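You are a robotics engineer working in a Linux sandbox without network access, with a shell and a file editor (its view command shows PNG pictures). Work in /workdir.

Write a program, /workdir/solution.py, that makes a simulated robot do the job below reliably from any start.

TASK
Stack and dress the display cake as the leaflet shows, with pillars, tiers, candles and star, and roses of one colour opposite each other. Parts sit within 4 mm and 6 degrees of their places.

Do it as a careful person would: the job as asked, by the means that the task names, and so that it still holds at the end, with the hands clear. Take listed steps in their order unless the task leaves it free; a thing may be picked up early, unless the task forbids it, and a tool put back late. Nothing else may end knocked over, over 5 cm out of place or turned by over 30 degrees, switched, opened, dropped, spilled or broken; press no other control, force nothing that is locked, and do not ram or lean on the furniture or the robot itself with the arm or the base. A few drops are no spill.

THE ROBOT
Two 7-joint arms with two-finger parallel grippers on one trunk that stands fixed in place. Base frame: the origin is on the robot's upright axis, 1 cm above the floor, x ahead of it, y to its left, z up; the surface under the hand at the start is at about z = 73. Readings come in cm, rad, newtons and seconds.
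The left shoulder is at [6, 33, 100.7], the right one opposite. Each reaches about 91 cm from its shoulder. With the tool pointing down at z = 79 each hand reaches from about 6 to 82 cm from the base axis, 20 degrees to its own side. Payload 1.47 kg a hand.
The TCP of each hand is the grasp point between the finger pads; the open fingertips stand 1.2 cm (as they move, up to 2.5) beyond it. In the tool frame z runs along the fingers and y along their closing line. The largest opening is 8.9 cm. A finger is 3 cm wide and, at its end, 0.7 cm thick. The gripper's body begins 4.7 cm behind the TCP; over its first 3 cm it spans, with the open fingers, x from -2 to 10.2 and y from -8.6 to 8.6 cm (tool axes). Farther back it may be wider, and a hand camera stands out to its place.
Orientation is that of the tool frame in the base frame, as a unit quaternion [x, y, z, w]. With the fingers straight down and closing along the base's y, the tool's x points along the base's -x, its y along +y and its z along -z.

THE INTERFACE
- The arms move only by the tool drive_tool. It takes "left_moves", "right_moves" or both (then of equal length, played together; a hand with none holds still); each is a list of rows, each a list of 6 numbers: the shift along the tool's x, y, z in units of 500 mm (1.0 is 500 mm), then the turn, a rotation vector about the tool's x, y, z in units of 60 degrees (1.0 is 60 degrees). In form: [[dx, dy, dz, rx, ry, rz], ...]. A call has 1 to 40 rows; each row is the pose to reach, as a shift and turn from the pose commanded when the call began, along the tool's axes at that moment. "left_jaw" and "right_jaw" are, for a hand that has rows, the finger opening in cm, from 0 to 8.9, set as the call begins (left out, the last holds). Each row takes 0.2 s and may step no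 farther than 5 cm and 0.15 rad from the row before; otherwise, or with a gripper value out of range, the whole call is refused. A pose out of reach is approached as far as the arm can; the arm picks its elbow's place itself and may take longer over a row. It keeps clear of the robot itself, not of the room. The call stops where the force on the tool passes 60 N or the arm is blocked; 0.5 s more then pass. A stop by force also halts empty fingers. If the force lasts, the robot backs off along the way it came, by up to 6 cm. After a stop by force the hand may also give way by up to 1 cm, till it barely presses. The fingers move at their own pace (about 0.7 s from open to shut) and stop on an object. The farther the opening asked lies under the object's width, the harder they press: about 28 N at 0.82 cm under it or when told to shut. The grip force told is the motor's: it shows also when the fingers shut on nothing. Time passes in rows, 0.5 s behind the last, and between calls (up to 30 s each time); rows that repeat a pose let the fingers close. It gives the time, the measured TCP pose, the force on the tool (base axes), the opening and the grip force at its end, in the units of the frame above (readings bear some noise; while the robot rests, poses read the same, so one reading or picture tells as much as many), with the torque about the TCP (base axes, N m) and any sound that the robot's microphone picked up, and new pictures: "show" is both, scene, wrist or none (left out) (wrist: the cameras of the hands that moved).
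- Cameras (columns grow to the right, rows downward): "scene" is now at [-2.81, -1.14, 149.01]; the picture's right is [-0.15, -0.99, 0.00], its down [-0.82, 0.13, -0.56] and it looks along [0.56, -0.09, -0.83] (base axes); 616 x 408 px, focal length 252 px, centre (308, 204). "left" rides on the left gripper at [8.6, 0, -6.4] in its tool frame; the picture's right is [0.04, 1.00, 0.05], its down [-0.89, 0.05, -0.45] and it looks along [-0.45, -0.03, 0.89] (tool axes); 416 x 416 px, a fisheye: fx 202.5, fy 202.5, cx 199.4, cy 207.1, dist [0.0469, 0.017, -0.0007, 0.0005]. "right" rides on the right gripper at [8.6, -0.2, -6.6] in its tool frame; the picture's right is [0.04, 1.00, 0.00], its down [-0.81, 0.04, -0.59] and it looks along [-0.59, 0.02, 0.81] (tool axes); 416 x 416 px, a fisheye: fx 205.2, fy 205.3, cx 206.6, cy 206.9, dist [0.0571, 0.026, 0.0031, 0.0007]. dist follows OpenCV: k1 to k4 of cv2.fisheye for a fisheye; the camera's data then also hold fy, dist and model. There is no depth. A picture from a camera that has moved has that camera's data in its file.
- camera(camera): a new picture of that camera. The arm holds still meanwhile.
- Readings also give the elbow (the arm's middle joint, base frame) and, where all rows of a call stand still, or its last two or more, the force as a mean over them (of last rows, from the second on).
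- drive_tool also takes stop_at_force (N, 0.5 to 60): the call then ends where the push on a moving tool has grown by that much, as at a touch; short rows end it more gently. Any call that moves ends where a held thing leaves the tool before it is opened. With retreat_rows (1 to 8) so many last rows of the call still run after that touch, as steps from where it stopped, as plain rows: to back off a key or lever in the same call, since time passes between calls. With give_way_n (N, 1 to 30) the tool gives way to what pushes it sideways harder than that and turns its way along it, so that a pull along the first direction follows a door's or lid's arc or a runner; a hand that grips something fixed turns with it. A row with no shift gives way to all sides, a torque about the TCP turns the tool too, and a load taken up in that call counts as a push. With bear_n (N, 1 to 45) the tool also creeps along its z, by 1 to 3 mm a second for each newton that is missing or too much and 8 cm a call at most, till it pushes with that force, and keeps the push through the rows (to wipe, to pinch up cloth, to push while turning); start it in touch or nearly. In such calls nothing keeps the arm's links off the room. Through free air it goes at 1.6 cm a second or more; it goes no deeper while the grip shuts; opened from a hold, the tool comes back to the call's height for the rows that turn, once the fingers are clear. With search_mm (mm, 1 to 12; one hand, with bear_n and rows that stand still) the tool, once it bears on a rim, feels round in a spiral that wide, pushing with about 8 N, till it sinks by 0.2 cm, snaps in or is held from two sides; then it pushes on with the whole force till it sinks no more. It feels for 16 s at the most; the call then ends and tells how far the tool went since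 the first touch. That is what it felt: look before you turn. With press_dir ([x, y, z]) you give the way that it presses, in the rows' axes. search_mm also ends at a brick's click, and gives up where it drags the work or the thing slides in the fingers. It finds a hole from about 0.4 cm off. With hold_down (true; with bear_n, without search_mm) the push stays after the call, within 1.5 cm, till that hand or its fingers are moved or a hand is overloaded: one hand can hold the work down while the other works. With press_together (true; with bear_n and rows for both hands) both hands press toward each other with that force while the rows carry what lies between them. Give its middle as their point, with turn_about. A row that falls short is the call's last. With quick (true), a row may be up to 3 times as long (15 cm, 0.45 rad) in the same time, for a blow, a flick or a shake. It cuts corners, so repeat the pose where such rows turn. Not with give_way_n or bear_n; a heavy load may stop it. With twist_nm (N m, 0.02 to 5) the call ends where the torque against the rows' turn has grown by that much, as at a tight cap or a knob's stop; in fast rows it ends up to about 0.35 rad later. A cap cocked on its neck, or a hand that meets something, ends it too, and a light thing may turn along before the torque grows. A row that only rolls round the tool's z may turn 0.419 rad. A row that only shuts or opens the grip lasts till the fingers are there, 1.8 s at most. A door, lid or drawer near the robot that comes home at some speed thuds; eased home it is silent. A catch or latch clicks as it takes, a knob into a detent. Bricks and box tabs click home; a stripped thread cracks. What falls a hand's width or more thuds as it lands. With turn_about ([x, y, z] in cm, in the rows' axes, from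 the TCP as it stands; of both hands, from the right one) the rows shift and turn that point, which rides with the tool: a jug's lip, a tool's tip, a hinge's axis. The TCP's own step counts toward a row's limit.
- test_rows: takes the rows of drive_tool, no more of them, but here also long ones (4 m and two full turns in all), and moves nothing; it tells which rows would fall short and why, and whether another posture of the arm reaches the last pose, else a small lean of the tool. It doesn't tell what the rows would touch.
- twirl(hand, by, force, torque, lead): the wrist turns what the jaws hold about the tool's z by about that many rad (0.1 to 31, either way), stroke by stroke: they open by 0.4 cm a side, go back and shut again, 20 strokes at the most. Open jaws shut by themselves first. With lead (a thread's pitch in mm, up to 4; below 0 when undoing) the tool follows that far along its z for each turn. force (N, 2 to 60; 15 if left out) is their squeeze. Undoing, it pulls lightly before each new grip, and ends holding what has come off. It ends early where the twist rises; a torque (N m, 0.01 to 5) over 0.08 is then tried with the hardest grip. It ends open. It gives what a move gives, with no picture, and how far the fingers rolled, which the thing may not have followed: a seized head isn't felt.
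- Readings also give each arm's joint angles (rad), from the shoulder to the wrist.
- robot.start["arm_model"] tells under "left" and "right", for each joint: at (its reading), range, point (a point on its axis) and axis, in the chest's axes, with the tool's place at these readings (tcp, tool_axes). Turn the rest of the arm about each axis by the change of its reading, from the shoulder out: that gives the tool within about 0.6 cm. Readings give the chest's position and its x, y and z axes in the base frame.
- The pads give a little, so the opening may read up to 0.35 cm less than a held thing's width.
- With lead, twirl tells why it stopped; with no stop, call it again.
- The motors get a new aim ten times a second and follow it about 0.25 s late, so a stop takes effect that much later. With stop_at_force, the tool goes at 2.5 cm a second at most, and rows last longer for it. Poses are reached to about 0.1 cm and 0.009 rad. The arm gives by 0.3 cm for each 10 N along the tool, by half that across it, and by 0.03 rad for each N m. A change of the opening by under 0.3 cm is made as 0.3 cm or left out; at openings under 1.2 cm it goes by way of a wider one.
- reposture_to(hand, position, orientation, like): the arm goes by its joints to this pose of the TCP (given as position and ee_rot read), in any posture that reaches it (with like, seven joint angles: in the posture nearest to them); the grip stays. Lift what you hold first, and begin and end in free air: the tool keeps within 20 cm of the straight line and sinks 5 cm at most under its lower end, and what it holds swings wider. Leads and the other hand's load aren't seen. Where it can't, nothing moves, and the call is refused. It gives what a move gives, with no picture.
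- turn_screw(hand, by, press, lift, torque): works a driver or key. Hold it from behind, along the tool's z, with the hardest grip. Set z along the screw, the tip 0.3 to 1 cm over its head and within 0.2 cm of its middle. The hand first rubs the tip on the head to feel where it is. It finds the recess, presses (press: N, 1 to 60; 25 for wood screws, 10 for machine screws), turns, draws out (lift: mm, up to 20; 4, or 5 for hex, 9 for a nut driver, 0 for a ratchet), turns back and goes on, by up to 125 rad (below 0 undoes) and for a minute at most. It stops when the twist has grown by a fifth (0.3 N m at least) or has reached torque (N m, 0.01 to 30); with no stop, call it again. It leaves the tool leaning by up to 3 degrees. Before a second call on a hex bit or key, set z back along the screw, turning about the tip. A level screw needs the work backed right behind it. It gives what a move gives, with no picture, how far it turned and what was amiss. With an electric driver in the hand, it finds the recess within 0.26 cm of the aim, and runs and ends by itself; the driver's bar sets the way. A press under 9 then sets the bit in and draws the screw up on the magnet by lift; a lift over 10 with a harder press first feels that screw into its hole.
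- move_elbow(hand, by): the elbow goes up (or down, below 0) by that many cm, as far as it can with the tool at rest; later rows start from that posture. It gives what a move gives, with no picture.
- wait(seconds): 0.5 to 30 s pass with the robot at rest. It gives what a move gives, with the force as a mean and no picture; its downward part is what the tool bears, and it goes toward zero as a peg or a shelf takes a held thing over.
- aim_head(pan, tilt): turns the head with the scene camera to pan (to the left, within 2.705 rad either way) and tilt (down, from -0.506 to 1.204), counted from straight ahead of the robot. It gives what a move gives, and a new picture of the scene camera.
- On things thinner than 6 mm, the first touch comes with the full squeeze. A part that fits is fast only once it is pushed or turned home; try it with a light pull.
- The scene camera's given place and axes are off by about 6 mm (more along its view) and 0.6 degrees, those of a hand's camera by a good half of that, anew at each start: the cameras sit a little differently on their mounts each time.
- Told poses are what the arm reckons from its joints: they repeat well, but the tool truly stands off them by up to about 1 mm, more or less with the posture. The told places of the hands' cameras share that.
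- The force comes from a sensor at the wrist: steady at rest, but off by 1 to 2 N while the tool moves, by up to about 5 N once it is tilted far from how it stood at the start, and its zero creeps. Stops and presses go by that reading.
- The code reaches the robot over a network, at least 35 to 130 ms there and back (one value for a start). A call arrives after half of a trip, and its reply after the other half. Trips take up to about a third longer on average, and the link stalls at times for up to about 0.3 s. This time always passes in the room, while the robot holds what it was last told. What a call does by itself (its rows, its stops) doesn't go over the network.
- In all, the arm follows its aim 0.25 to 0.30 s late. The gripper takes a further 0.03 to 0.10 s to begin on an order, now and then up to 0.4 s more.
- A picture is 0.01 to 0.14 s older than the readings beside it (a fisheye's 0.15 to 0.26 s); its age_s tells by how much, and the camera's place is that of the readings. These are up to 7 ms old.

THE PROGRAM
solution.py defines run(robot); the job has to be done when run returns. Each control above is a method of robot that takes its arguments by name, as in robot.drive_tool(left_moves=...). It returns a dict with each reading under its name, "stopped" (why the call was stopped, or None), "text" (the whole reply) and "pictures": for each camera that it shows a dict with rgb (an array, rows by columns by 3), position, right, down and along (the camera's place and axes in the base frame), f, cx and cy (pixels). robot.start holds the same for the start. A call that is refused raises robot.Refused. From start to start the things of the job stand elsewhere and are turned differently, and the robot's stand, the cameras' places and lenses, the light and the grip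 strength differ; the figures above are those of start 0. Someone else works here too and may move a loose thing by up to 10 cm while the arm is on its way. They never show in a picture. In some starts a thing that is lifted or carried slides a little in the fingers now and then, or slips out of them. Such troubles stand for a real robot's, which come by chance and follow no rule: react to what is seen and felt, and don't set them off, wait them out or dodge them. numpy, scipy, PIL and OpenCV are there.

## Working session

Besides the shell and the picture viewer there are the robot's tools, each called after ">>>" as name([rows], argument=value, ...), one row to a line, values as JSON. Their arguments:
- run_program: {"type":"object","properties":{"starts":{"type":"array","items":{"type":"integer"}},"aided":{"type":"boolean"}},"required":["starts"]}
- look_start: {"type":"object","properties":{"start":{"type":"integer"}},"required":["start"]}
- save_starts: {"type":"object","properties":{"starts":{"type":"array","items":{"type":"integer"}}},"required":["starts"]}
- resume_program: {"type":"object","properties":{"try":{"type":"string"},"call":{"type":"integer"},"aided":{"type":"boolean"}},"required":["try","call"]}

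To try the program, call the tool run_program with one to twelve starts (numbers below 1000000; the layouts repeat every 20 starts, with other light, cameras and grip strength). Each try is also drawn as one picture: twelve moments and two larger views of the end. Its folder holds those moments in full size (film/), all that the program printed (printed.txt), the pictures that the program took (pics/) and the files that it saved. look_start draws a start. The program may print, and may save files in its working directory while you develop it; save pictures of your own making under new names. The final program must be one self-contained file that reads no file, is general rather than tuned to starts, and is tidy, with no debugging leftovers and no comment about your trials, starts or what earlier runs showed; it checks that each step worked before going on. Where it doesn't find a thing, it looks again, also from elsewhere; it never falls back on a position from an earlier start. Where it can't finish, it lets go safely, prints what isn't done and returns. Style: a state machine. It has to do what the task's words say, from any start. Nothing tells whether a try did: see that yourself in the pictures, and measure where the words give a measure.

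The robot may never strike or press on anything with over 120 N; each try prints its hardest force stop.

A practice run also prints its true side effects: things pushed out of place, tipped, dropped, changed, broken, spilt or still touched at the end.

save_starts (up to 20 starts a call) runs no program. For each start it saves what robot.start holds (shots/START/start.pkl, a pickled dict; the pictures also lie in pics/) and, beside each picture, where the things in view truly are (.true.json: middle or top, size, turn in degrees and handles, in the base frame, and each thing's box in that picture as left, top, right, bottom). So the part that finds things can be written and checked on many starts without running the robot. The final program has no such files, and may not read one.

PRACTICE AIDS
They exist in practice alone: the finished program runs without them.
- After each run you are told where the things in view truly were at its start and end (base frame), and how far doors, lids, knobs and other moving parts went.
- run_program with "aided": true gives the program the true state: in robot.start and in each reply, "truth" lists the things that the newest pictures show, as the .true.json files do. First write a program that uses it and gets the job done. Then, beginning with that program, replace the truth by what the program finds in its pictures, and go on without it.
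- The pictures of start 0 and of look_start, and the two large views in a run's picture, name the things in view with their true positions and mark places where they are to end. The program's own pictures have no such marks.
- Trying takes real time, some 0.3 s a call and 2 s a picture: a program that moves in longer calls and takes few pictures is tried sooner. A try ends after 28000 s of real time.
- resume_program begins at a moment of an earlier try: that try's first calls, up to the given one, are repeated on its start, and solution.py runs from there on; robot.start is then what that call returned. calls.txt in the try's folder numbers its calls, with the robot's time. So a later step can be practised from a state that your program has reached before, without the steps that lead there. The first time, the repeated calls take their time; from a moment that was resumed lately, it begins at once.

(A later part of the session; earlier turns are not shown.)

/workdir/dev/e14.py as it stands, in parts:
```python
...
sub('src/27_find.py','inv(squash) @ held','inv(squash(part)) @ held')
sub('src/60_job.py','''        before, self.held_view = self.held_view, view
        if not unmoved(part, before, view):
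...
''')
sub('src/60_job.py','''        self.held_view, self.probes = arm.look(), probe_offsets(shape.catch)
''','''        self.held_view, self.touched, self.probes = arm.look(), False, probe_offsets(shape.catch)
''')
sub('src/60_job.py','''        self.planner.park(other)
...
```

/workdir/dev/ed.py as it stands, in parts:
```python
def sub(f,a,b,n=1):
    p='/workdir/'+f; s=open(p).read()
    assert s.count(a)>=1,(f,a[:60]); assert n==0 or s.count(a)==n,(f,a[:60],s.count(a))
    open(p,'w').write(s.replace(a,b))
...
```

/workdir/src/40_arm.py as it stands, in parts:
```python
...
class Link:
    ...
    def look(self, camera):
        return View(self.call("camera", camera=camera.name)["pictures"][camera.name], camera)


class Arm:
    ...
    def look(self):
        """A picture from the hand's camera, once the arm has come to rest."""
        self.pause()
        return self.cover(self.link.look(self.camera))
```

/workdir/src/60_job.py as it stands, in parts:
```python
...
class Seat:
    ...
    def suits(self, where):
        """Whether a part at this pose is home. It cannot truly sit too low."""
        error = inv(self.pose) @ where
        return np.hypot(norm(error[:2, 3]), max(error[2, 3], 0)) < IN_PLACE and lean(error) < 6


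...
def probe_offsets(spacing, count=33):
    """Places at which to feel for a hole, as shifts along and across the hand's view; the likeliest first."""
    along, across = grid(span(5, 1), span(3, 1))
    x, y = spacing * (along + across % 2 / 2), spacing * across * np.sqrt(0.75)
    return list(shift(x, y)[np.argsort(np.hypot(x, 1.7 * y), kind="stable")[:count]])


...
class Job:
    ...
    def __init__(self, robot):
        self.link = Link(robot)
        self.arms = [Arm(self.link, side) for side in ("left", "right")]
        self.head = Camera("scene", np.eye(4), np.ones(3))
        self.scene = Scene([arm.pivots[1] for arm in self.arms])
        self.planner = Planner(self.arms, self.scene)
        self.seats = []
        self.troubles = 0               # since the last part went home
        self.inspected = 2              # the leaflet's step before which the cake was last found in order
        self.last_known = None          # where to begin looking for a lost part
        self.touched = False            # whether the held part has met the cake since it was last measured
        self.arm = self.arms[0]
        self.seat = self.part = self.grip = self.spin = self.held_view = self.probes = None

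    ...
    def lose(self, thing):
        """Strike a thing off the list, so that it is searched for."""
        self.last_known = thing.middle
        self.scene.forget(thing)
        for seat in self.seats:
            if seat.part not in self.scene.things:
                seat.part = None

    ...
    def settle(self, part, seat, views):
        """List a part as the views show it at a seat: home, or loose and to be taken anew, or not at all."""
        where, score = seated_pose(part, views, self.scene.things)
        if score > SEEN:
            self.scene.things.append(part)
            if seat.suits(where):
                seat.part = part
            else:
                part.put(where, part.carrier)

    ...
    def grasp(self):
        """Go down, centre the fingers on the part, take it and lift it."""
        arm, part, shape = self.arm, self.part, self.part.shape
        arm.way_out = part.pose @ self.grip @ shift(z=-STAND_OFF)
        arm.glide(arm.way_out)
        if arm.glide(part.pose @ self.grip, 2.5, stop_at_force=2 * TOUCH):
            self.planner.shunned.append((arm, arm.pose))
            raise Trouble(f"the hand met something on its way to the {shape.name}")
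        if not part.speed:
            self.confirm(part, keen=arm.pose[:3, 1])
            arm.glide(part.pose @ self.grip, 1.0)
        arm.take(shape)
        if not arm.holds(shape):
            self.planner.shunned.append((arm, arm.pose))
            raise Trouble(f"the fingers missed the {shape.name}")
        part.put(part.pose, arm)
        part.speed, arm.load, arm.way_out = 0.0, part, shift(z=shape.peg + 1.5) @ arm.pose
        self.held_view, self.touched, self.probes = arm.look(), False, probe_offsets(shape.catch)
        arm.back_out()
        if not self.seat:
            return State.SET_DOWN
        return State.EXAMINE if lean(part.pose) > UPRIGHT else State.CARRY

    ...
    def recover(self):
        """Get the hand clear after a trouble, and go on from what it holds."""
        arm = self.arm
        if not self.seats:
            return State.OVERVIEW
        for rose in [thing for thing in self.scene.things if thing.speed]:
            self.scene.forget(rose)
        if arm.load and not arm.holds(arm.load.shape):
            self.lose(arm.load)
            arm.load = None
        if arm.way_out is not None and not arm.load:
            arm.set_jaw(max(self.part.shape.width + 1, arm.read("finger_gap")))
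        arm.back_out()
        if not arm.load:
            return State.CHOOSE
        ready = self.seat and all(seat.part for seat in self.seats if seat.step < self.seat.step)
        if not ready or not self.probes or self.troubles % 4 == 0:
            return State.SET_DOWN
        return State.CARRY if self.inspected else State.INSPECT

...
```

```bash
cd /workdir && cat src/25_fit.py src/27_find.py
```

```text
# -------------------------------------------------------------------- matching shapes to views

class Outline:
    """The edges of a shape that one view shows, were the shape near a given pose."""

    def __init__(self, shape, where, view, blockers):
        eye, = apply(inv(where), view.eye[None])
        seen = shape.contour(eye)
        seen = seen[view.shows(view.project(apply(where, shape.points[seen])))]
        for blocker in blockers:
            seen = seen[~blocker.hides(apply(where, shape.points[seen]), view.eye)]
        self.view, self.points, self.on_hole = view, shape.points[seen], shape.on_hole[seen]
        self.on_rim = shape.turned & ~self.on_hole
        self.paints, self.polarity = shape.paints[seen].T, shape.polarity[seen]
        across = np.cross(shape.tangents[seen], unit(self.points - eye))
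        self.pixel = norm(self.points - eye, axis=1) / view.focal[0]
        self.weights = norm(across, axis=1) / self.pixel * shape.worth[seen]
        self.outward = unit(across) * np.sign((across * shape.outward[seen]).sum(1, keepdims=True))

    def support(self, poses, slack=0.0):
        """For each pose, the length of outline with the right paint inside and another colour outside."""
        step = self.outward * np.maximum(slack, 1.5 * self.pixel)[:, None]
        deep, inner, outer = (self.view.sample(self.view.project(apply(poses, self.points + way * step)))
                              for way in (-2.3, -1, 1))
        change = np.log((outer + 0.04) / (inner + 0.04))
        contrast = np.where(self.polarity, (self.polarity * change.mean(2)).clip(0) / 0.3, norm(change, axis=2) / 0.25)
        painted = np.maximum(likeness(inner, self.paints), likeness(deep, self.paints) * (not slack))
        return (painted * (1 - np.exp(-contrast ** 2))) @ self.weights

    def match(self, where, reach):
        """Look across each edge, up to reach pixels away, for where the picture has it."""
        pixels = self.view.project(apply(where, self.points))
        self.normals = unit(self.view.project(apply(where, self.points + 0.01 * self.outward)) - pixels)
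        steps = span(reach + 2, 0.5)
        trace = self.view.sample(pixels[:, None] + steps[:, None] * self.normals[:, None])
        change = np.gradient(trace, axis=1)
        slope = np.where(self.polarity, (self.polarity * change.sum(2).T).clip(0), norm(change, axis=2).T).T
        before, here, after = slope[:, 3:-5], slope[:, 4:-4], slope[:, 5:-3]
        clear = here / (here + 0.06 * (trace[:, 4:-4].mean(2) + 0.1))
        merit = clear * (0.15 + likeness(trace[:, 1:-7], self.paints[..., None])) * (here >= np.maximum(before, after))
        best = np.arange(len(pixels)), np.argmax(merit * np.exp(-0.7 * (steps[4:-4] / reach) ** 2), 1)
        offset = steps[4:-4] + 0.25 * (after - before) / np.maximum(2 * here - before - after, 1e-6)
        self.found = pixels + offset[best].clip(-reach, reach)[:, None] * self.normals
        self.trust, self.matched_at = self.weights * merit[best] ** 2, where

    def misfit(self, where):
        """How far the edges lie from where they were matched, with outliers counting little."""
        unspun = where @ turn("z", heading(inv(where) @ self.matched_at))       # rims tell nothing of the spin
        points = np.where(self.on_rim[:, None], apply(unspun, self.points), apply(where, self.points))
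        error = ((self.view.project(points) - self.found) * self.normals).sum(1)
        return np.sign(error) * np.sqrt(0.5 * self.trust * np.log1p((error / 0.8) ** 2))


def outlines(shape, where, views, blockers):
    every = (Outline(shape, where, view, blockers) for view in views)
    return [outline for outline in every if outline.weights.sum() > 10]


def agreement(shape, poses, views, blockers, slack=0.0):
    """For each of some like poses, the share of the shape's outline that the views bear out."""
    seen = outlines(shape, poses[len(poses) // 2], views, blockers)
    total = sum(outline.weights.sum() for outline in seen) + 10
    return sum((outline.support(poses, slack) for outline in seen), np.zeros(len(poses))) / total


def scan(shape, poses, views, blockers, slack):
    return poses[np.argmax(agreement(shape, poses, views, blockers, slack))]


def ranked(shape, groups, views, blockers, slack):
    """The likeliest pose of each group of like poses; the best first."""
    options = []
    for poses in groups:
        seen = outlines(shape, poses[len(poses) // 2], views, blockers)
        merits = sum((each.support(poses, slack) - 0.25 * each.weights.sum() for each in seen), np.zeros(len(poses)))
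        options.append((merits.max(), poses[merits.argmax()]))
    return [where for _, where in sorted(options, key=lambda option: -option[0])]


def fit(shape, where, views, blockers, freedom, pivot=None):
    """Move the shape until its outline lies on the pictures' edges.

    Freedom is how far it may plausibly shift (cm) and turn (rad) in the axes of the pivot.
    """
    pivot = where if pivot is None else pivot
    rest, amounts = inv(pivot) @ where, np.zeros(6)

    def moved(trial):
        return pivot @ twist(trial * freedom) @ rest

    def errors(trial):
        place = moved(trial)
        return np.concatenate([trial] + [outline.misfit(place) for outline in seen])

    for reach in (4, 2.5, 1.5):
        seen = outlines(shape, moved(amounts), views, blockers)
        for outline in seen:
            outline.match(moved(amounts), reach)
        amounts = least_squares(errors, amounts, method="lm", xtol=1e-3, ftol=1e-3).x
    return moved(amounts)


def hole_turn(shape, where, views, blockers):
    """The pose turned about its axis so that the shape's holes lie on the darkest spots."""
    poses = where @ turn("z", span(shape.period / 2, 1))
    centres = apply(poses, np.array([centre for centre, _ in shape.holes]))
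    darkness = np.zeros(len(poses))
    for view in views:
        pixels = view.project(centres)
        seen = view.shows(pixels)
        for blocker in blockers + [Thing(shape, where)]:
            seen &= ~blocker.hides(centres.reshape(-1, 3) + 0.15 * UP, view.eye).reshape(seen.shape)
        light = np.log(view.sample(pixels).mean(2) + 0.04)
        darkness += (seen * (np.median(light, 0) - light).clip(0, 0.7)).sum(1)
    return poses[np.argmax(sum(np.roll(darkness, step) for step in range(-2, 3)))]


def turned_to_fit(shape, where, views, blockers):
    """The pose turned about its axis to where the shape fits the views best."""
    if not shape.period:
        return where
    if shape.holes and not shape.block.any():
        return hole_turn(shape, where, views, blockers)
    offsets = shift(*grid(span(4.2, 0.6), span(4.2, 0.6))) if shape.block.any() else shift([0.0])
    poses = [offsets @ where @ turn("z", angle) for angle in np.arange(0, shape.period, 5)]
    scores = [agreement(shape, alike, views, blockers, 0.05 * shape.radius) for alike in poses]
    return np.vstack(poses)[np.argmax(scores)]


def best_fit(shape, guess, rivals, views, blockers, freedom, pivot=None):
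    """The fit from a guess or, if clearly better, from a rival; and how well the views bear it out."""
    poses = [fit(shape, where, views, blockers, np.array(freedom), pivot) for where in (guess, *rivals)]
    scores = [agreement(shape, where[None], views, blockers)[0] for where in poses]
    best = np.argmax(scores) if max(scores) > scores[0] + 0.03 else 0
    return poses[best], scores[best]


def located(shape, guess, views, blockers, reach):
    """A shape's pose within reach of a guess and at its level, and how well the views bear it out."""
    rival = scan(shape, shift(*grid(span(reach, 0.2), span(reach, 0.2))) @ guess, views, blockers, 0.2)
    freedom = (0.5, 0.5, 0, 0, 0, 0.05 * bool(shape.period or lean(guess) > 10))
    return best_fit(shape, guess, [rival], views, blockers, freedom, shift(*Thing(shape, guess).middle))


def blobs(paint, girth, level, views, centre, reach):
    """Points at a level, near a centre, where the views show a patch of the paint, and how clearly; the best first."""
    cell = min(0.4, girth / 2)
    x, y = np.meshgrid(centre[0] + span(reach + 2 * girth, cell), centre[1] + span(reach + 2 * girth, cell))
    points = np.stack([x, y, np.full(x.shape, level)], -1)
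    total, count = np.zeros(x.shape), 0.5
    for view in views:
        pixels = view.project(points)
        colours, seen = view.sample(pixels), view.shows(pixels)
        total += seen * likeness(colours, PAINTS[paint]) * (colours.max(2) if paint in PALE_PAINTS else 1)
        count += seen
    radii = np.hypot(*np.meshgrid(span(1.5 * girth + 0.5, cell), span(1.5 * girth + 0.5, cell)))
    inside, around = radii < girth, (radii > 1.1 * girth) & (radii < 1.5 * girth + 0.5)
    score = cv2.filter2D(total / count, -1, inside / inside.sum() - around / around.sum())
    peaks = (score >= cv2.dilate(score, inside.astype(np.uint8))) & (score > 0.01)
    peaks &= np.hypot(x - centre[0], y - centre[1]) < reach
    order = np.argsort(-score[peaks])
    return points[peaks][order], score[peaks][order]


def tumbled(shape, spot, views, blockers):
    """The pose of a part that lies anyhow near a spot, and how well the views bear it out."""
    blockers = [thing for thing in blockers if thing.distance(spot[None])[0] < 10]
    step, spins = 0.3 + 0.15 * shape.girth, (0, 45, 90, 135) if shape.name == "star" else (0,)
    across, along = span(0.8 + 0.4 * shape.girth, step), span(0.3 * shape.height, step)
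    offsets, to_middle = shift(*grid(across, across, along - shape.body)), shift(z=shape.body)
    groups = (shift(*spot) @ turn("z", bearing) @ turn("y", tilt) @ turn("z", spin) @ offsets
              for tilt in range(0, 181, 18) for spin in spins
              for bearing in np.linspace(0, 360, int(1 + 22 * np.sin(np.radians(tilt))), endpoint=False))
    freedom, finalists = np.array([0.3, 0.3, 0.3, 0.1, 0.1, 0.3 * (not shape.turned)]), []
    for where in ranked(shape, groups, views, blockers, 0.3)[:6]:
        for angle, way in ((8, 0.3), (4, 0.15)):
            offsets = shift(*grid(span(way, way), span(way, way), span(4 * way, way) - shape.body))
            groups = (where @ to_middle @ turn("x", x) @ turn("y", y) @ offsets
                      for x, y in itertools.product(span(angle, angle), repeat=2))
            where = ranked(shape, groups, views, blockers, way * 0.7)[0]
        finalists.append(fit(shape, where, views, blockers, freedom, where @ to_middle)[None])
    where = ranked(shape, finalists, views, blockers, 0)[0]
    if shape.turned:
        where = where @ turn("z", np.degrees(np.arctan2(where[2, 1], where[2, 0])))
    return where, agreement(shape, where[None], views, blockers)[0]


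def lying_pose(shape, spot, level, view):
    """The pose of a rose that lies on its side at that level, from one view."""
    x, y = grid(spot[0] + span(0.5, 0.25), spot[1] + span(0.5, 0.25))
    bearings, tilts = grid(np.arange(0, 360, 10), ROSE_LEANS)
    attitudes = turn("z", bearings) @ turn("y", tilts) @ shift(z=-shape.body)
    groups = (shift(x, y, level - apply(attitude, shape.points)[:, 2].min()) @ attitude for attitude in attitudes)
    return ranked(shape, groups, [view], [], 0.2)[0]


def unmoved(part, before, after):
    """Whether two views of a hand show the part that it holds in the same place."""
    mask = np.zeros_like(after.usable)
    for low, high in zip(part.shape.profile, part.shape.profile[1:]):
        rims = apply(part.pose, np.vstack([ring(radius, 16, height) for radius, height in (low, high)]))
        cv2.fillConvexPoly(mask, after.hull(rims), 1)
    pixels = np.argwhere(cv2.erode(mask, np.ones((3, 3))) & after.usable)[:, ::-1]
    offsets = np.stack(grid(span(3, 0.5), span(3, 0.5)), 1)

    def relief(view, places):
        slopes = np.gradient(np.log(cv2.GaussianBlur(view.rgb, (0, 0), 1) + 0.05), axis=(0, 1))
        slopes = np.dstack([cv2.remap(slope, places.astype(np.float32), None, cv2.INTER_CUBIC) for slope in slopes])
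        return unit((slopes / np.hypot(norm(slopes, axis=2, keepdims=True), 0.06)).reshape(len(places), -1))

    alike = relief(after, pixels + offsets[:, None]) @ relief(before, pixels[None])[0]
    return alike[len(offsets) // 2] > max(0.42, alike.max() - 0.05)


def pad_frame(part):
    """An upright frame between the pads that hold the part, with y along their closing line."""
    return shift(*(part.pose @ shift(z=part.shape.grip))[:3, 3]) @ turn("z", heading(part.carrier.pose @ turn("z", 90)) - 90)


def squash(part):
    """How a held part is narrowed along the closing line."""
    return np.diag([1, part.carrier.read("finger_gap") / part.shape.width if part.shape.soft else 1, 1, 1])


def slide_of(part, view):
    """How far a held part has slid up or down; None if that alone does not explain its hand's view."""
    pads, slides = pad_frame(part), span(2, 0.05)
    poses = shift(z=slides) @ squash(part) @ inv(pads) @ part.pose
    upright, *tipped = (agreement(part.shape, pads @ turn("y", tilt) @ poses, [view], [])
                        for tilt in ((0, -18, -10, 10, 18) if part.shape.soft else (0,)))
    return slides[upright.argmax()] if upright.max() > np.max(tipped, initial=SEEN) else None


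def trimmed_pose(part, view, blockers):
    """The pose of a held part, corrected along the closing line, which the hand's view shows best."""
    pads, rolls = pad_frame(part), span(min(part.shape.wobble, 12), 1)
    poses = pads @ turn("x", rolls) @ inv(pads) @ part.pose
    best = np.argmax(agreement(part.shape, poses, [view], blockers) + 0.1 * (rolls == 0))
    where = poses[best] if abs(rolls[best]) > 6 else part.pose
    return fit(part.shape, where, [view], blockers, np.array([0, 0.05, 0, 0.01, 0, 0]), pads)


def shown_pose(part, views):
    """The pose in the hand of a part that may have slid and tipped between the pads; the views are in the tool frame."""
    shape = part.shape
    pivot = shift(*(part.local @ shift(z=shape.grip))[:3, 3] * (1, 0, 1))
    held = squash(part) @ pose(rotation=part.local[:3, :3]) @ shift(z=-shape.grip)
    x, z = grid(span(1.2, 0.3), span(1.5, 0.3))
    groups = (pivot @ shift(x, 0, z) @ turn("y", tilt) @ turn("x", roll) @ held
              for tilt, roll in itertools.product(span(45, 3), span(shape.wobble, 6)))
    rivals = ranked(shape, groups, views, [], 0.2)[:3]
    freedom = (0.3, 0.1, 0.3, 0.01 + np.radians(shape.wobble) / 2, 0.1, 0)
    where, score = best_fit(shape, pivot @ held, rivals, views, [], freedom, pivot)
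    return where @ inv(held) @ inv(squash(part)) @ held, score


def seated_pose(part, views, blockers):
    """Where the views show a part that was put in its seat, and how well they bear it out."""
    shape = part.shape
    where = scan(shape, part.pose @ shift(z=span(shape.peg, 0.1).clip(0)), views, blockers, 0.1)
    where = fit(shape, where, views, blockers, np.array([0.02, 0.02, 0.3, 0.005, 0.005, 0.05 * bool(shape.period)]))
    return where, agreement(shape, where[None], views, blockers)[0]


def absent(part, views, blockers):
    """Whether the views look upon much of the part's place and show next to nothing of it."""
    length = sum(outline.weights.sum() for outline in outlines(part.shape, part.pose, views, blockers))
    poses = part.pose @ shift(*grid(span(0.2, 0.2), span(0.2, 0.2)))
    return length > 100 and agreement(part.shape, poses, views, blockers).max() < SEEN / 3
```

```bash
cd /workdir && cat src/30_scene.py; cat dev/job_drop.py; cat dev/job_run.py; cat dev/harness.py; cat dev/ed.py
```

```text
# ------------------------------------------------------------------------------------- scene

TABLE_LEVEL = 73.5                          # roughly; it is measured
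WORK_CENTRE, WORK_REACH = (55, -8), 52      # the part of the table that is searched
CLUTTER = 10.0                              # how high the things on the table stand
PUSH = 10.0                                 # how far someone else may move a thing
SEEN = 0.4                                  # the share of its outline that tells a thing is there
SURE = 0.55                                 # the same, where nothing else speaks for it
GLIMPSED = 0.2                              # how clear a patch of paint must be in a single view
HOLDERS = {"pillar": "pillar holder", "candle": "candle holder", "star": "candle holder"}


def calibrate(cake, views):
    """Set the hand cameras' mounts and colour gains from their views of the bottom tier's holes.

    Gives the pose of the tier's foot and the scale of the kit.
    """
    shape = cake.shape
    views = [view for view in views if Outline(shape, cake.pose, view, []).on_hole.sum() > shape.on_hole.sum() / 2]
    foot = scan(shape, shift(*grid(span(1.5, 0.5), span(1.5, 0.5), span(1.5, 0.5))) @ cake.pose, views, [], 0.5)
    foot = hole_turn(shape, fit(shape, foot, views, [], np.array([1, 1, 1, 0, 0, 0])), views, [])
    deck = foot @ shift(z=shape.deck)
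    cameras = list({view.camera.name: view.camera for view in views}.values())
    seen = []
    for view in views:
        where = scan(shape, shift(*grid(span(0.8, 0.2), span(0.8, 0.2))) @ foot, [view], [], 0.2)
        where = fit(shape, where, [view], [], np.array([0.5, 0.5, 0.5, 0.01, 0.01, 0.03]), deck)
        for outline in outlines(shape, where, [view], []):
            outline.match(where, 1.5)
            outline.trust *= outline.on_hole
            seen.append(outline)

    def errors(trial):
        turning, growth, own = trial[0], trial[1], trial[2:].reshape(len(cameras), 9)
        sized = turn("z", turning) @ np.diag([1 + growth] * 3 + [1]) @ shift(z=-shape.deck)
        result = [own[:, :3].ravel() / 0.4, own[:, 3:6].ravel() / 0.01]
        for camera, values in zip(cameras, own):
            camera.mount = twist(values[:6])
            place = shift(*values[6:]) @ deck @ sized
            result += [outline.misfit(place) for outline in seen if outline.view.camera is camera]
        return np.concatenate(result)

    best = least_squares(errors, np.zeros(2 + 9 * len(cameras)), method="lm")
    if best.cost > 0.15 * sum(outline.trust.sum() for outline in seen):
        raise Trouble("the views of the bottom tier do not agree")
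    scale = shape.scale * (1 + best.x[1])
    deck = shift(*best.x[2:].reshape(-1, 9)[:, 6:].mean(0)) @ deck @ turn("z", best.x[0])
    return deck @ shift(z=-KINDS[shape.name].deck * scale), scale


def balance(cake, views):
    """Take out each camera's colour cast, by the icing on the bottom tier."""
    spots = apply(cake.pose, np.vstack([ring(radius * cake.shape.scale, 24, cake.shape.deck) for radius in (2, 5.5)]))
    for camera in {view.camera.name: view.camera for view in views}.values():
        camera.gains = np.ones(3)
        colours = np.vstack([view.sample(view.project(spots)[None])[0][view.shows(view.project(spots))]
                             for view in views if view.camera is camera])
        if len(colours) > 20:
            unclipped = colours[colours.max(1) <= max(0.9, np.percentile(colours.max(1), 15))]
            gains = np.array(ICING) / np.median(unit(unclipped), 0)
            camera.gains = gains / gains.mean()


def find_cake(views):
    """The bottom tier, roughly, from afar."""
    offsets, options = shift(*grid(span(3, 0.6), span(1.8, 0.6), span(1.8, 0.6))), []
    nominal = Shape("bottom tier", 1.0)
    spots, _ = blobs("cream", nominal.girth, TABLE_LEVEL + nominal.deck, views, WORK_CENTRE, WORK_REACH)
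    for x, y, _ in spots[:4]:
        balance(Thing(nominal, shift(x, y, TABLE_LEVEL)), views)
        for scale in 1 + span(0.08, 0.04):
            shape = Shape(nominal.name, scale)
            where = scan(shape, offsets @ shift(x, y, TABLE_LEVEL), views, [], 0.5)
            where = fit(shape, where, views, [], np.array([1, 1, 0.7, 0, 0, 0]))
            options.append((agreement(shape, where[None], views, [], 0.5)[0], Thing(shape, where)))
    return best_of(options, 0.35, "the bottom tier")


def find_leaflet(poses, views, cake, slack):
    """The leaflet, of whatever width, near one of the poses."""
    options = []
    for width in np.arange(37, 49, 2.5 * slack):
        card = Leaflet(width)
        where = fit(card, scan(card, poses, views, [cake], slack), views, [cake], np.array([1, 1, 0.3, 0, 0.01, 0.05]))
        options.append((agreement(card, where[None], views, [cake], slack / 2)[0], Thing(card, where)))
    return best_of(options, 0.35, "the leaflet")


def read_leaflet(leaflet, views, blockers):
    """The roses that the plan has left and right, in line with the star, and the other ones."""
    spots, hues = apply(leaflet.pose, leaflet.shape.roses), [[], []]
    for view in views:
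        pixels = view.project(spots)
        seen = view.shows(pixels) & (unit(view.eye - spots) @ leaflet.pose[:3, :3] @ leaflet.shape.front > 0.3)
        for blocker in blockers:
            seen &= ~blocker.hides(spots.reshape(-1, 3), view.eye).reshape(seen.shape)
        redness = np.log(view.sample(pixels) + 0.02) @ (1, -2, 1)
        for i in range(4):
            hues[i % 2].extend(redness[i, seen[i]])
    difference = np.median(hues[0]) - np.median(hues[1]) if all(hues) else 0
    if abs(difference) < 0.15:
        raise Trouble("the leaflet's plan cannot be read")
    return ROSES if difference > 0 else ROSES[::-1]


def find_wall(views, level):
    """A frame on the table's right edge, where the wall begins; its y points into the room."""
    y, angle = grid(np.arange(-70, -42, 0.4), span(15, 1))
    frames = shift(WORK_CENTRE[0], y, level) @ turn("z", angle)
    line, score = span(24, 1)[:, None] * (1, 0, 0), 0.0
    for view in views:
        table, wall = (view.project(apply(frames, line + (0, aside, 0))) for aside in (1.5, -3))
        rise = np.log((view.sample(wall)[..., 2] + 0.04) / (view.sample(table)[..., 2] + 0.04))
        score += (rise.clip(-0.8, 0.8) * view.shows(table) * view.shows(wall)).mean(1)
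    return frames[np.argmax(score + 0.01 * y)]


def best_of(options, least, what):
    score, best = max(options, key=lambda option: option[0], default=(0, None))
    if score < least:
        raise Trouble(f"{what} is not to be seen")
    return best


class Scene:
    """What is known of the table: the kit's things, and the fixtures to keep clear of."""

    def __init__(self, shoulders):
        self.things, self.shapes = [], {}
        self.haunts = []                # where lost things may stand
        self.area = None                # an outline within which there is table for sure
        self.table = Thing(Solid((200, 200, 0, -100, 0)), shift(z=TABLE_LEVEL))
        self.cake = self.leaflet = self.wall = None
        self.known_to = -100.0          # left of this y the table may bear things that are not listed
        self.trunk = [Thing(Solid((0, 0, 9, 0, z - 6)), shift(x, y)) for x, y, z in shoulders]
        self.trunk.append(Thing(Solid((0, 0, 8, 0, 150)), shift(-8)))

    @property
    def level(self):
        return self.table.pose[2, 3]

    @property
    def fixtures(self):
        unknown = Thing(Solid((200, 100, 0, -100, CLUTTER)), shift(y=self.known_to + 100), self.table)
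        result = [*self.trunk, *self.haunts, self.table, unknown]
        if self.leaflet:
            rear, = apply(inv(self.wall) @ self.leaflet.pose, self.leaflet.shape.extent[None] * (1, 0.5, 0))
            result += [self.leaflet, Thing(Solid((200, 50, 0, 0, 300)), self.wall @ shift(y=-50, z=-100)),
                       Thing(Solid((50, 200, 0, 0, 300)), self.wall @ shift(rear[0] + 50, z=-100))]
        return result

    def others(self, *left_out):
        return [thing for thing in self.things if thing not in left_out]

    def of_kind(self, name):
        return [thing for thing in self.things if thing.shape.name == name]

    def missing(self):
        return [name for name, kind in KINDS.items() if len(self.of_kind(name)) < kind.count]

    def outline_room(self, views):
        """Find the bottom tier, the leaflet and the wall from afar."""
        cake = find_cake(views)
        balance(cake, views)
        x, y, angle = grid(np.arange(10, 38), np.arange(-42, -5), span(18, 3))
        self.leaflet = find_leaflet(shift(*cake.pose[:3, 3]) @ shift(x, y, LEAFLET_FOOT) @ turn("z", angle),
                                    views, cake, 0.7)
        self.cake, self.things, self.table.local = cake, [cake], shift(z=cake.pose[2, 3])
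        self.wall = find_wall(views, self.level)

    def measure(self, views):
        """From close views of the bottom tier: the cameras, the kit's scale and the table's level."""
        balance(self.cake, views)
        for _ in range(2):
            where, scale = calibrate(self.cake, views)
            self.shapes = {name: Shape(name, scale) for name in KINDS}
            self.cake.shape, self.cake.local, self.table.local = self.shapes["bottom tier"], where, shift(z=where[2, 3])
        if any(absent(self.cake, [view], []) for view in views if view.eye[2] > self.cake.middle[2]):
            raise Trouble("the bottom tier has been moved")
        x, y, angle = grid(span(3, 0.5), span(3, 0.5), span(3, 1.5))
        poses = shift(x, y, self.level + LEAFLET_FOOT - self.leaflet.pose[2, 3]) @ self.leaflet.pose @ turn("z", angle)
        self.leaflet = find_leaflet(poses, views, self.cake, 0.4)

    def vacant(self, points, room):
        """Which points have that much room from every known thing."""
        return np.min([thing.distance(points) for thing in self.things + [self.leaflet]], 0) > room

    def standing(self, shape, views):
        """Sightings (score, pose, carrier) of a shape that stands on the table."""
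        spots, _ = blobs(shape.paint, shape.girth, self.level + shape.body, views, WORK_CENTRE, WORK_REACH)
        for x, y, _ in spots[self.vacant(spots, 0.8 * shape.girth)][:6]:
            where = shift(x, y, self.level)
            if not shape.block.any():
                where, _ = located(shape, where, views, self.things, 0.4 * shape.girth)
            where, score = located(shape, turned_to_fit(shape, where, views, self.things), views, self.things, 0.5)
            yield score, where, None

    def slotted(self, shape, views):
        """Sightings of a shape that stands in a hole of its holder."""
        for holder in self.of_kind(HOLDERS[shape.name]):
            for centre, _ in holder.shape.holes:
                where = holder.pose @ shift(*centre) @ shift(z=-shape.peg)
                if self.vacant(Thing(shape, where).middle[None], 1.0)[0]:
                    where, score = located(shape, turned_to_fit(shape, where, views, self.things), views, self.things, 0)
                    yield score, where, holder

    def take_stock(self, names, views):
        """Add to the list whichever of these missing things the views show upright, on the table or in a holder."""
        for name in sorted(names, key=lambda name: -self.shapes[name].girth):
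            shape = self.shapes[name]
            sightings = list(self.slotted(shape, views) if name in HOLDERS else self.standing(shape, views))
            for score, where, carrier in sorted(sightings, key=lambda sighting: -sighting[0]):
                thing = Thing(shape, where)
                if score > SEEN and name in self.missing() and self.vacant(thing.middle[None], 0.5 * shape.girth)[0]:
                    thing.put(where, carrier)
                    self.things.append(thing)

    def close_list(self):
        """With all things found, the table between them is known to be free, and the wall to lie beyond them."""
        self.haunts = []
        room = min(apply(inv(self.wall), thing.middle[None])[0, 1] - thing.shape.girth for thing in self.things)
        self.wall = self.wall @ shift(y=min(room, 0))
        self.known_to = max(self.known_to, *(thing.middle[1] + thing.shape.girth + 2 for thing in self.things))
        if self.area is None:
            corners = [thing.pose[:2, 3] for thing in self.things + [self.leaflet]]
            self.area = cv2.convexHull(np.float32(corners))

    def free_spots(self):
        """Points on the table, well away from its edges; those with the most room first."""
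        x, y = grid(*(centre + span(WORK_REACH, 3) for centre in WORK_CENTRE))
        spots = np.array([(*spot, self.level) for spot in zip(x * 1.0, y * 1.0)
                          if cv2.pointPolygonTest(self.area, spot, True) > 2])
        standing = [thing for thing in self.things + self.fixtures if not thing.carrier and thing is not self.table]
        return spots[np.argsort(-np.min([thing.distance(spots + UP) for thing in standing], 0))]

    def glimpse(self, shape, view, near, reach):
        """The middle of a patch of the shape's paint on the table, apart from all known things; or None."""
        for thing in [thing for thing in self.things + [self.leaflet] if not thing.speed]:
            view.cover(apply(thing.pose, thing.shape.points))
        spots, scores = blobs(shape.paint, shape.girth, self.level + shape.girth, [view], near, reach)
        for spot in spots[scores > GLIMPSED][:1]:
            points = spot + shift(*grid(*[span(2 * shape.girth, 0.05)] * 2))[:, :3, 3]
            pixels = view.project(points)
            return np.average(points, 0, view.shows(pixels) * likeness(view.sample(pixels[None])[0], PAINTS[shape.paint]))
        return None

    def suspects(self, name, views, near):
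        """Points on the table, or on what stands on it, where a fallen part may be; the likeliest first."""
        shape, found = self.shapes[name], []
        floors = [(self.level, WORK_CENTRE, WORK_REACH)]
        floors += [(thing.pose[2, 3] + thing.shape.deck, thing.middle, thing.shape.radius + max(shape.girth, 1))
                   for thing in self.things if thing.shape.deck and max(thing.shape.girth, shape.girth) > 2]
        for level, centre, reach in floors:
            spots, scores = blobs(shape.paint, shape.girth, level + shape.girth, views, centre, reach)
            scores = scores / (25 + norm((spots - near)[:, :2], axis=1))
            found += [pair for pair, free in zip(zip(scores, spots), self.vacant(spots, 0.1)) if free]
        spots = []
        for _, spot in sorted(found, key=lambda pair: -pair[0]):
            if all(norm(spot - other) > shape.height / 3 for other in spots):
                spots.append(spot)
        return spots

    def pick_out(self, name, spot, views):
        """Add a part to the list if these close views show it near the spot, however it lies."""
        shape = self.shapes[name]
        spots, _ = blobs(shape.paint, shape.girth, spot[2], views, spot, 3)
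        for spot in spots[self.vacant(spots, 0.1)][:1]:
            where, score = tumbled(shape, spot, views, self.things)
            if lean(where) < 6:
                where, score = located(shape, turned_to_fit(shape, shift(*where[:3, 3]), views, self.things),
                                       views, self.things, 0.2)
            if score > SURE and self.vacant(Thing(shape, where).middle[None], 0.3 * shape.girth)[0]:
                flat = name == "star" and abs(where[2, 1]) > 0.7
                self.things.append(Thing(shape.by_its_points() if flat else shape, where))
                return True
        return False

    def beware(self, point, reach, top):
        """Keep clear of a place where something unlisted may be."""
        self.haunts.append(Thing(Solid((0, 0, reach, self.level, top)), shift(*point[:2])))

    def forget(self, thing):
        """Strike a thing and its riders off the list, but keep clear of where they may be."""
        for rider in [each for each in self.things if each.carrier is thing]:
            self.forget(rider)
        self.things.remove(thing)
        if not isinstance(thing.carrier, Arm):
            self.beware(thing.middle, thing.shape.radius + (PUSH if thing.carrier is None else 0), thing.top)
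        elif thing.shape.soft:
            top = max(each.top for each in self.things)
            self.beware(self.cake.middle, self.cake.shape.radius, top + thing.shape.height)

    def track(self, thing, views, keen=None):
        """Bring a thing's pose up to date; false if the views do not show it where it was.

        Views that are keen in one direction only, or in none, are not trusted with small shifts in the others.
        """
        where, score = located(thing.shape, thing.pose, views, self.others(thing), 0.5)
        change = Thing(thing.shape, where).middle - thing.middle
        if keen is not None and norm(change) < 0.6:
            where = shift(*keen * (keen @ change)) @ thing.pose
        if score > SEEN:
            thing.put(where, thing.carrier)
        return score > SEEN

    def follow_cake(self, views):
        """Bring the cake's pose up to date, also if it has been pushed some way."""
        cake = self.cake
        if not self.track(cake, views):
            where = scan(cake.shape, shift(*grid(*[span(PUSH + 2, 0.6)] * 2)) @ cake.pose, views, [], 0.5)
            where, score = located(cake.shape, where, views, [], 0.6)
            if score < SEEN / 2:
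                raise Trouble("the cake is not to be seen")
            cake.local = where
            cake.local = turned_to_fit(cake.shape, where, views, self.others(cake))
            self.track(cake, views)




KINDS_TO_DROP = ('pillar', 'candle', 'star')


class DevJob(DevJob):
    todo = None

    def carry(self):
        rng = np.random.default_rng(len(self.link.robot.log))
        if self.todo is None:
            self.todo = {n: rng.integers(KINDS[n].count) for n in KINDS_TO_DROP}
        name = self.part.shape.name
        if self.todo.get(name) == sum(bool(s.part) for s in self.seats if s.shape.name == name):
            del self.todo[name]
            self.spin = self.planner.choose_spin(self.arm, self.seat)
            self.planner.park(self.planner.other(self.arm), self.hover()[:3, 3])
            route = self.planner.route(self.arm, self.hover())
            at = rng.uniform(0, len(route))
            for stop, joints in route[:int(at)]:
                self.arm.swing(stop, joints)
            joints = self.arm.read("joint angles") * (1 - at % 1) + route[int(at)][1] * (at % 1)
            self.arm.swing(self.arm.forward(joints[None])[0][0], joints)
            self.arm.set_jaw(self.arm.slack_gap())
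            print('DROP', name, len(self.link.robot.log), end='; ')
            self.arm.set_jaw(self.part.shape.width - self.part.shape.squeeze)
        return super().carry()


ALWAYS, LIMIT, DROPS = False, 2500, 0


class DevJob(Job):
    forced = False

    def snapshot(self):
        sc = self.scene
        return dict(things=[(t.shape.name, t.pose.copy(), getattr(t.carrier, 'side', None)) for t in sc.things],
                    part=sc.things.index(self.part) if self.part in sc.things else None, arm=self.arm and self.arm.side,
                    seat=self.seat and self.seat.pose, scale=sc.cake and sc.cake.shape.scale, level=sc.level, grip=self.grip,
                    checked=getattr(self, 'checked', None), time=_time.time())

    def step(self, state):
        px = self.link.robot
        px.tag = state.name.lower() + ' ' + (self.part.shape.name if self.part else '')
        before = self.part and self.part.local
        n = len(px.log)
        nxt = super().step(state)
        if nxt is State.RECOVER:
            print('  @', n, len(px.log), end='; ')
        px.note('state', dict(self.snapshot(), state=state.name, next=nxt.name))
        if state.name == 'INSERT' and nxt.name in ('AIM', 'EXAMINE'):
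            print('miss', len(px.log), self.part.shape.name[:3], end='; ')
        if (state.name, nxt.name) == ('AIM', 'EXAMINE'):
            print('alarm', len(px.log), self.part.shape.name[:3], end='; ')
        if (state.name, nxt.name) == ('EXAMINE', 'RECOVER'):
            self.forced = False
        elif state.name == 'EXAMINE':
            px.note('shown', dict(before=before, after=self.part.local))
            if ALWAYS and self.forced:
                self.part.local, self.forced, nxt = before, False, State.CARRY
            else:
                print('exam', len(px.log), np.round((self.part.local - before)[:3, 3], 2), end='; ')
        if ALWAYS and (state.name, nxt.name) == ('GRASP', 'CARRY'):
            nxt, self.forced = State.EXAMINE, True
        if state is State.PURSUE:
            print('pursue', len(px.log), nxt.name, [round(t.speed, 2) for t in self.scene.things if t.speed], end='; ')
        if DROPS and nxt is State.CARRY:
            self.drops = getattr(self, 'drops', 0) + 1
            if self.part.shape.name not in ROSES:
                nxt = State.FINISH
            elif self.drops % (DROPS + 1):
                self.drop_it(); self.troubles = 0; nxt = State.RECOVER
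        if len(px.log) > LIMIT and nxt is not State.DONE:
            nxt = State.FINISH
        if state is State.SURVEY:
            px.note('cams', {'v': {a.side: (a.camera.mount, a.camera.gains) for a in self.arms}})
            sc = self.scene
            px.note('room', dict(leaflet=(sc.leaflet.pose, sc.leaflet.shape.extent[1]), wall=sc.wall, known_to=sc.known_to))
        return nxt

    def drop_it(self):
        arm, rng = self.arm, np.random.default_rng(len(self.link.robot.log))
        self.part.shape.rest = rng.choice([75, 85, 100])
        try:
            tool = shift(z=rng.uniform(0.2, 0.9)) @ self.planner.choose_rest(arm)
        finally:
            self.part.shape.rest = 62
        self.planner.park(self.planner.other(arm), tool[:3, 3])
        self.planner.travel(arm, shift(z=2 * HOVER) @ tool)
        arm.glide(tool, 2.0, stop_at_force=TOUCH)
        self.let_go(self.part.pose, None)
        self.lose(self.part)

    def settle(self, part, seat, views):
        super().settle(part, seat, views)
        print('settle', len(self.link.robot.log), part.shape.name, bool(seat.part), end='; ')

    def close_views(self, point):
        px = self.link.robot
        tag, px.tag = px.tag, 'close ' + px.tag
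        try:
            return super().close_views(point)
        finally:
            px.tag = tag


def run(robot):
    px = Proxy(robot)
    try:
        DevJob(px).run()
    except Exception:
        print(_tb.format_exc()[-700:])
    px.save()


# ================================================================= development harness
import pickle as _pickle, time as _time, traceback as _tb
NAMES = {'bottom cake tier': 'bottom tier', 'middle cake tier': 'middle tier', 'top cake tier': 'top tier', 'cake pillar': 'pillar',
         'cake candle': 'candle', 'star topper': 'star', 'red sugar rose': 'red rose', 'yellow sugar rose': 'yellow rose',
         'pick holder': 'candle holder', 'pillar holder': 'pillar holder'}


class Proxy:
    def __init__(self, robot):
        self._r, self.start, self.Refused = robot, robot.start, robot.Refused
        self.log, self.tag, self.truth = [('start', '', {}, self._pack(robot.start))], '', []

    def _pack(self, reply):
        reply = dict(reply)
        if reply.get('pictures'):
            reply['pictures'] = {k: {**p, 'rgb': cv2.imencode('.png', p['rgb'])[1]} for k, p in reply['pictures'].items()}
        return reply

    def __getattr__(self, name):
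        def call(**kw):
            try:
                reply = getattr(self._r, name)(**kw)
            except self._r.Refused as ex:
                self.log.append((name, self.tag, kw, {'refused': str(ex)}))
                raise
            self.log.append((name, self.tag, kw, self._pack(reply)))
            if reply.get('pictures') and 'truth' in reply:
                self.truth = reply['truth']
            return reply
        return call

    def note(self, what, value):
        self.log.append(('note', self.tag, what, value))

    def save(self):
        _pickle.dump(self.log, open('log.pkl', 'wb'))
def sub(f,a,b,n=1):
    p='/workdir/'+f; s=open(p).read()
    assert s.count(a)>=1,(f,a[:60]); assert n==0 or s.count(a)==n,(f,a[:60],s.count(a))
    open(p,'w').write(s.replace(a,b))
def cut(f,a,b,new=''):
    "replace from the start of a up to (not including) b; b None = end"
    p='/workdir/'+f; s=open(p).read(); i=s.index(a); j=len(s) if b is None else s.index(b,i+1)
    open(p,'w').write(s[:i]+new+s[j:])
```

```bash
cd /workdir && cat > dev/e16.py <<'EOF'
from ed import *
J='src/60_job.py'
sub(J,'''        self.touched = False            # whether the held part has met the cake since it was last measured
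''','''        self.touched = False            # whether the held part has met the cake since it was last measured
        self.slipped = False            # whether the part last taken has left the fingers by itself
''')
sub(J,'''            if seat.suits(where):
                seat.part = part''','''            if seat.suits(where) and not self.slipped:
                seat.part = part''')
sub(J,'''        self.held_view, self.touched, self.probes = arm.look(), False, probe_offsets(shape.catch)
''','''        self.held_view, self.probes = arm.look(), probe_offsets(shape.catch)
        self.touched = self.slipped = False
''')
sub(J,'''            self.lose(arm.load)
            arm.load = None
''','''            self.lose(arm.load)
            arm.load, self.slipped = None, True
''')
EOF
cd dev && python e16.py && cd .. && awk 'length>120 {print FILENAME": "FNR": "length": "$0}' src/*.py; ls runs 2>/dev/null | tail -5; ls; df -h /workdir | tail -1
```

```text
src/27_find.py: 115: 125:     return shift(*(part.pose @ shift(z=part.shape.grip))[:3, 3]) @ turn("z", heading(part.carrier.pose @ turn("z", 90)) - 90)
src/27_find.py: 142: 121:     """The pose in the hand of a part that may have slid and tipped between the pads; the views are in the tool frame."""
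src/30_scene.py: 204: 121:                     where, score = located(shape, turned_to_fit(shape, where, views, self.things), views, self.things, 0)
src/30_scene.py: 244: 122:             return np.average(points, 0, view.shows(pixels) * likeness(view.sample(pixels[None])[0], PAINTS[shape.paint]))
src/50_plan.py: 40: 124:         for pitch, offset, bite in itertools.product((-140, *span(120, 15)), span(1, 0.5), (1.5, 1.1, 0.8, 0.5, 0.3, 0.15)):
src/50_plan.py: 126: 121:         """The best (cost, arm, tool's pose in the part's frame) to take the part, and to bring it to the seat if any."""
src/50_plan.py: 185: 122:         """The tool's pose that sets the held part down on a free spot of the table, as near as may be to how it rests."""
src/60_job.py: 45: 122:     return seats + [middle, top, *(in_hole(6, "candle", middle, index) for index in range(4)), in_hole(7, "star", top, 0)]
src/60_job.py: 125: 121:         spots = [(x + ahead, y - 4 + side * aside, self.scene.level) for ahead, aside in ((12, 26), (-3, 30), (-16, 20))]
src/60_job.py: 222: 124:             return State.PURSUE if set(self.scene.missing()) <= set(ROSES) and self.last_known is not None else State.SEARCH
src/60_job.py: 278: 121:             views += self.views_of(arm, near, [(2, 0, 16)] * 2) + self.views_of(arm, scene.cake.middle, [(2, 0, 26)] * 2)
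031_start10
031_start14
031_start17
031_start3
031_start6
backup_clean_1.py
build.sh
dev
pics
runs
shots
solution.py
src
start0
tab.py
/dev/vda        252G  9.6G   72G  12% /
```

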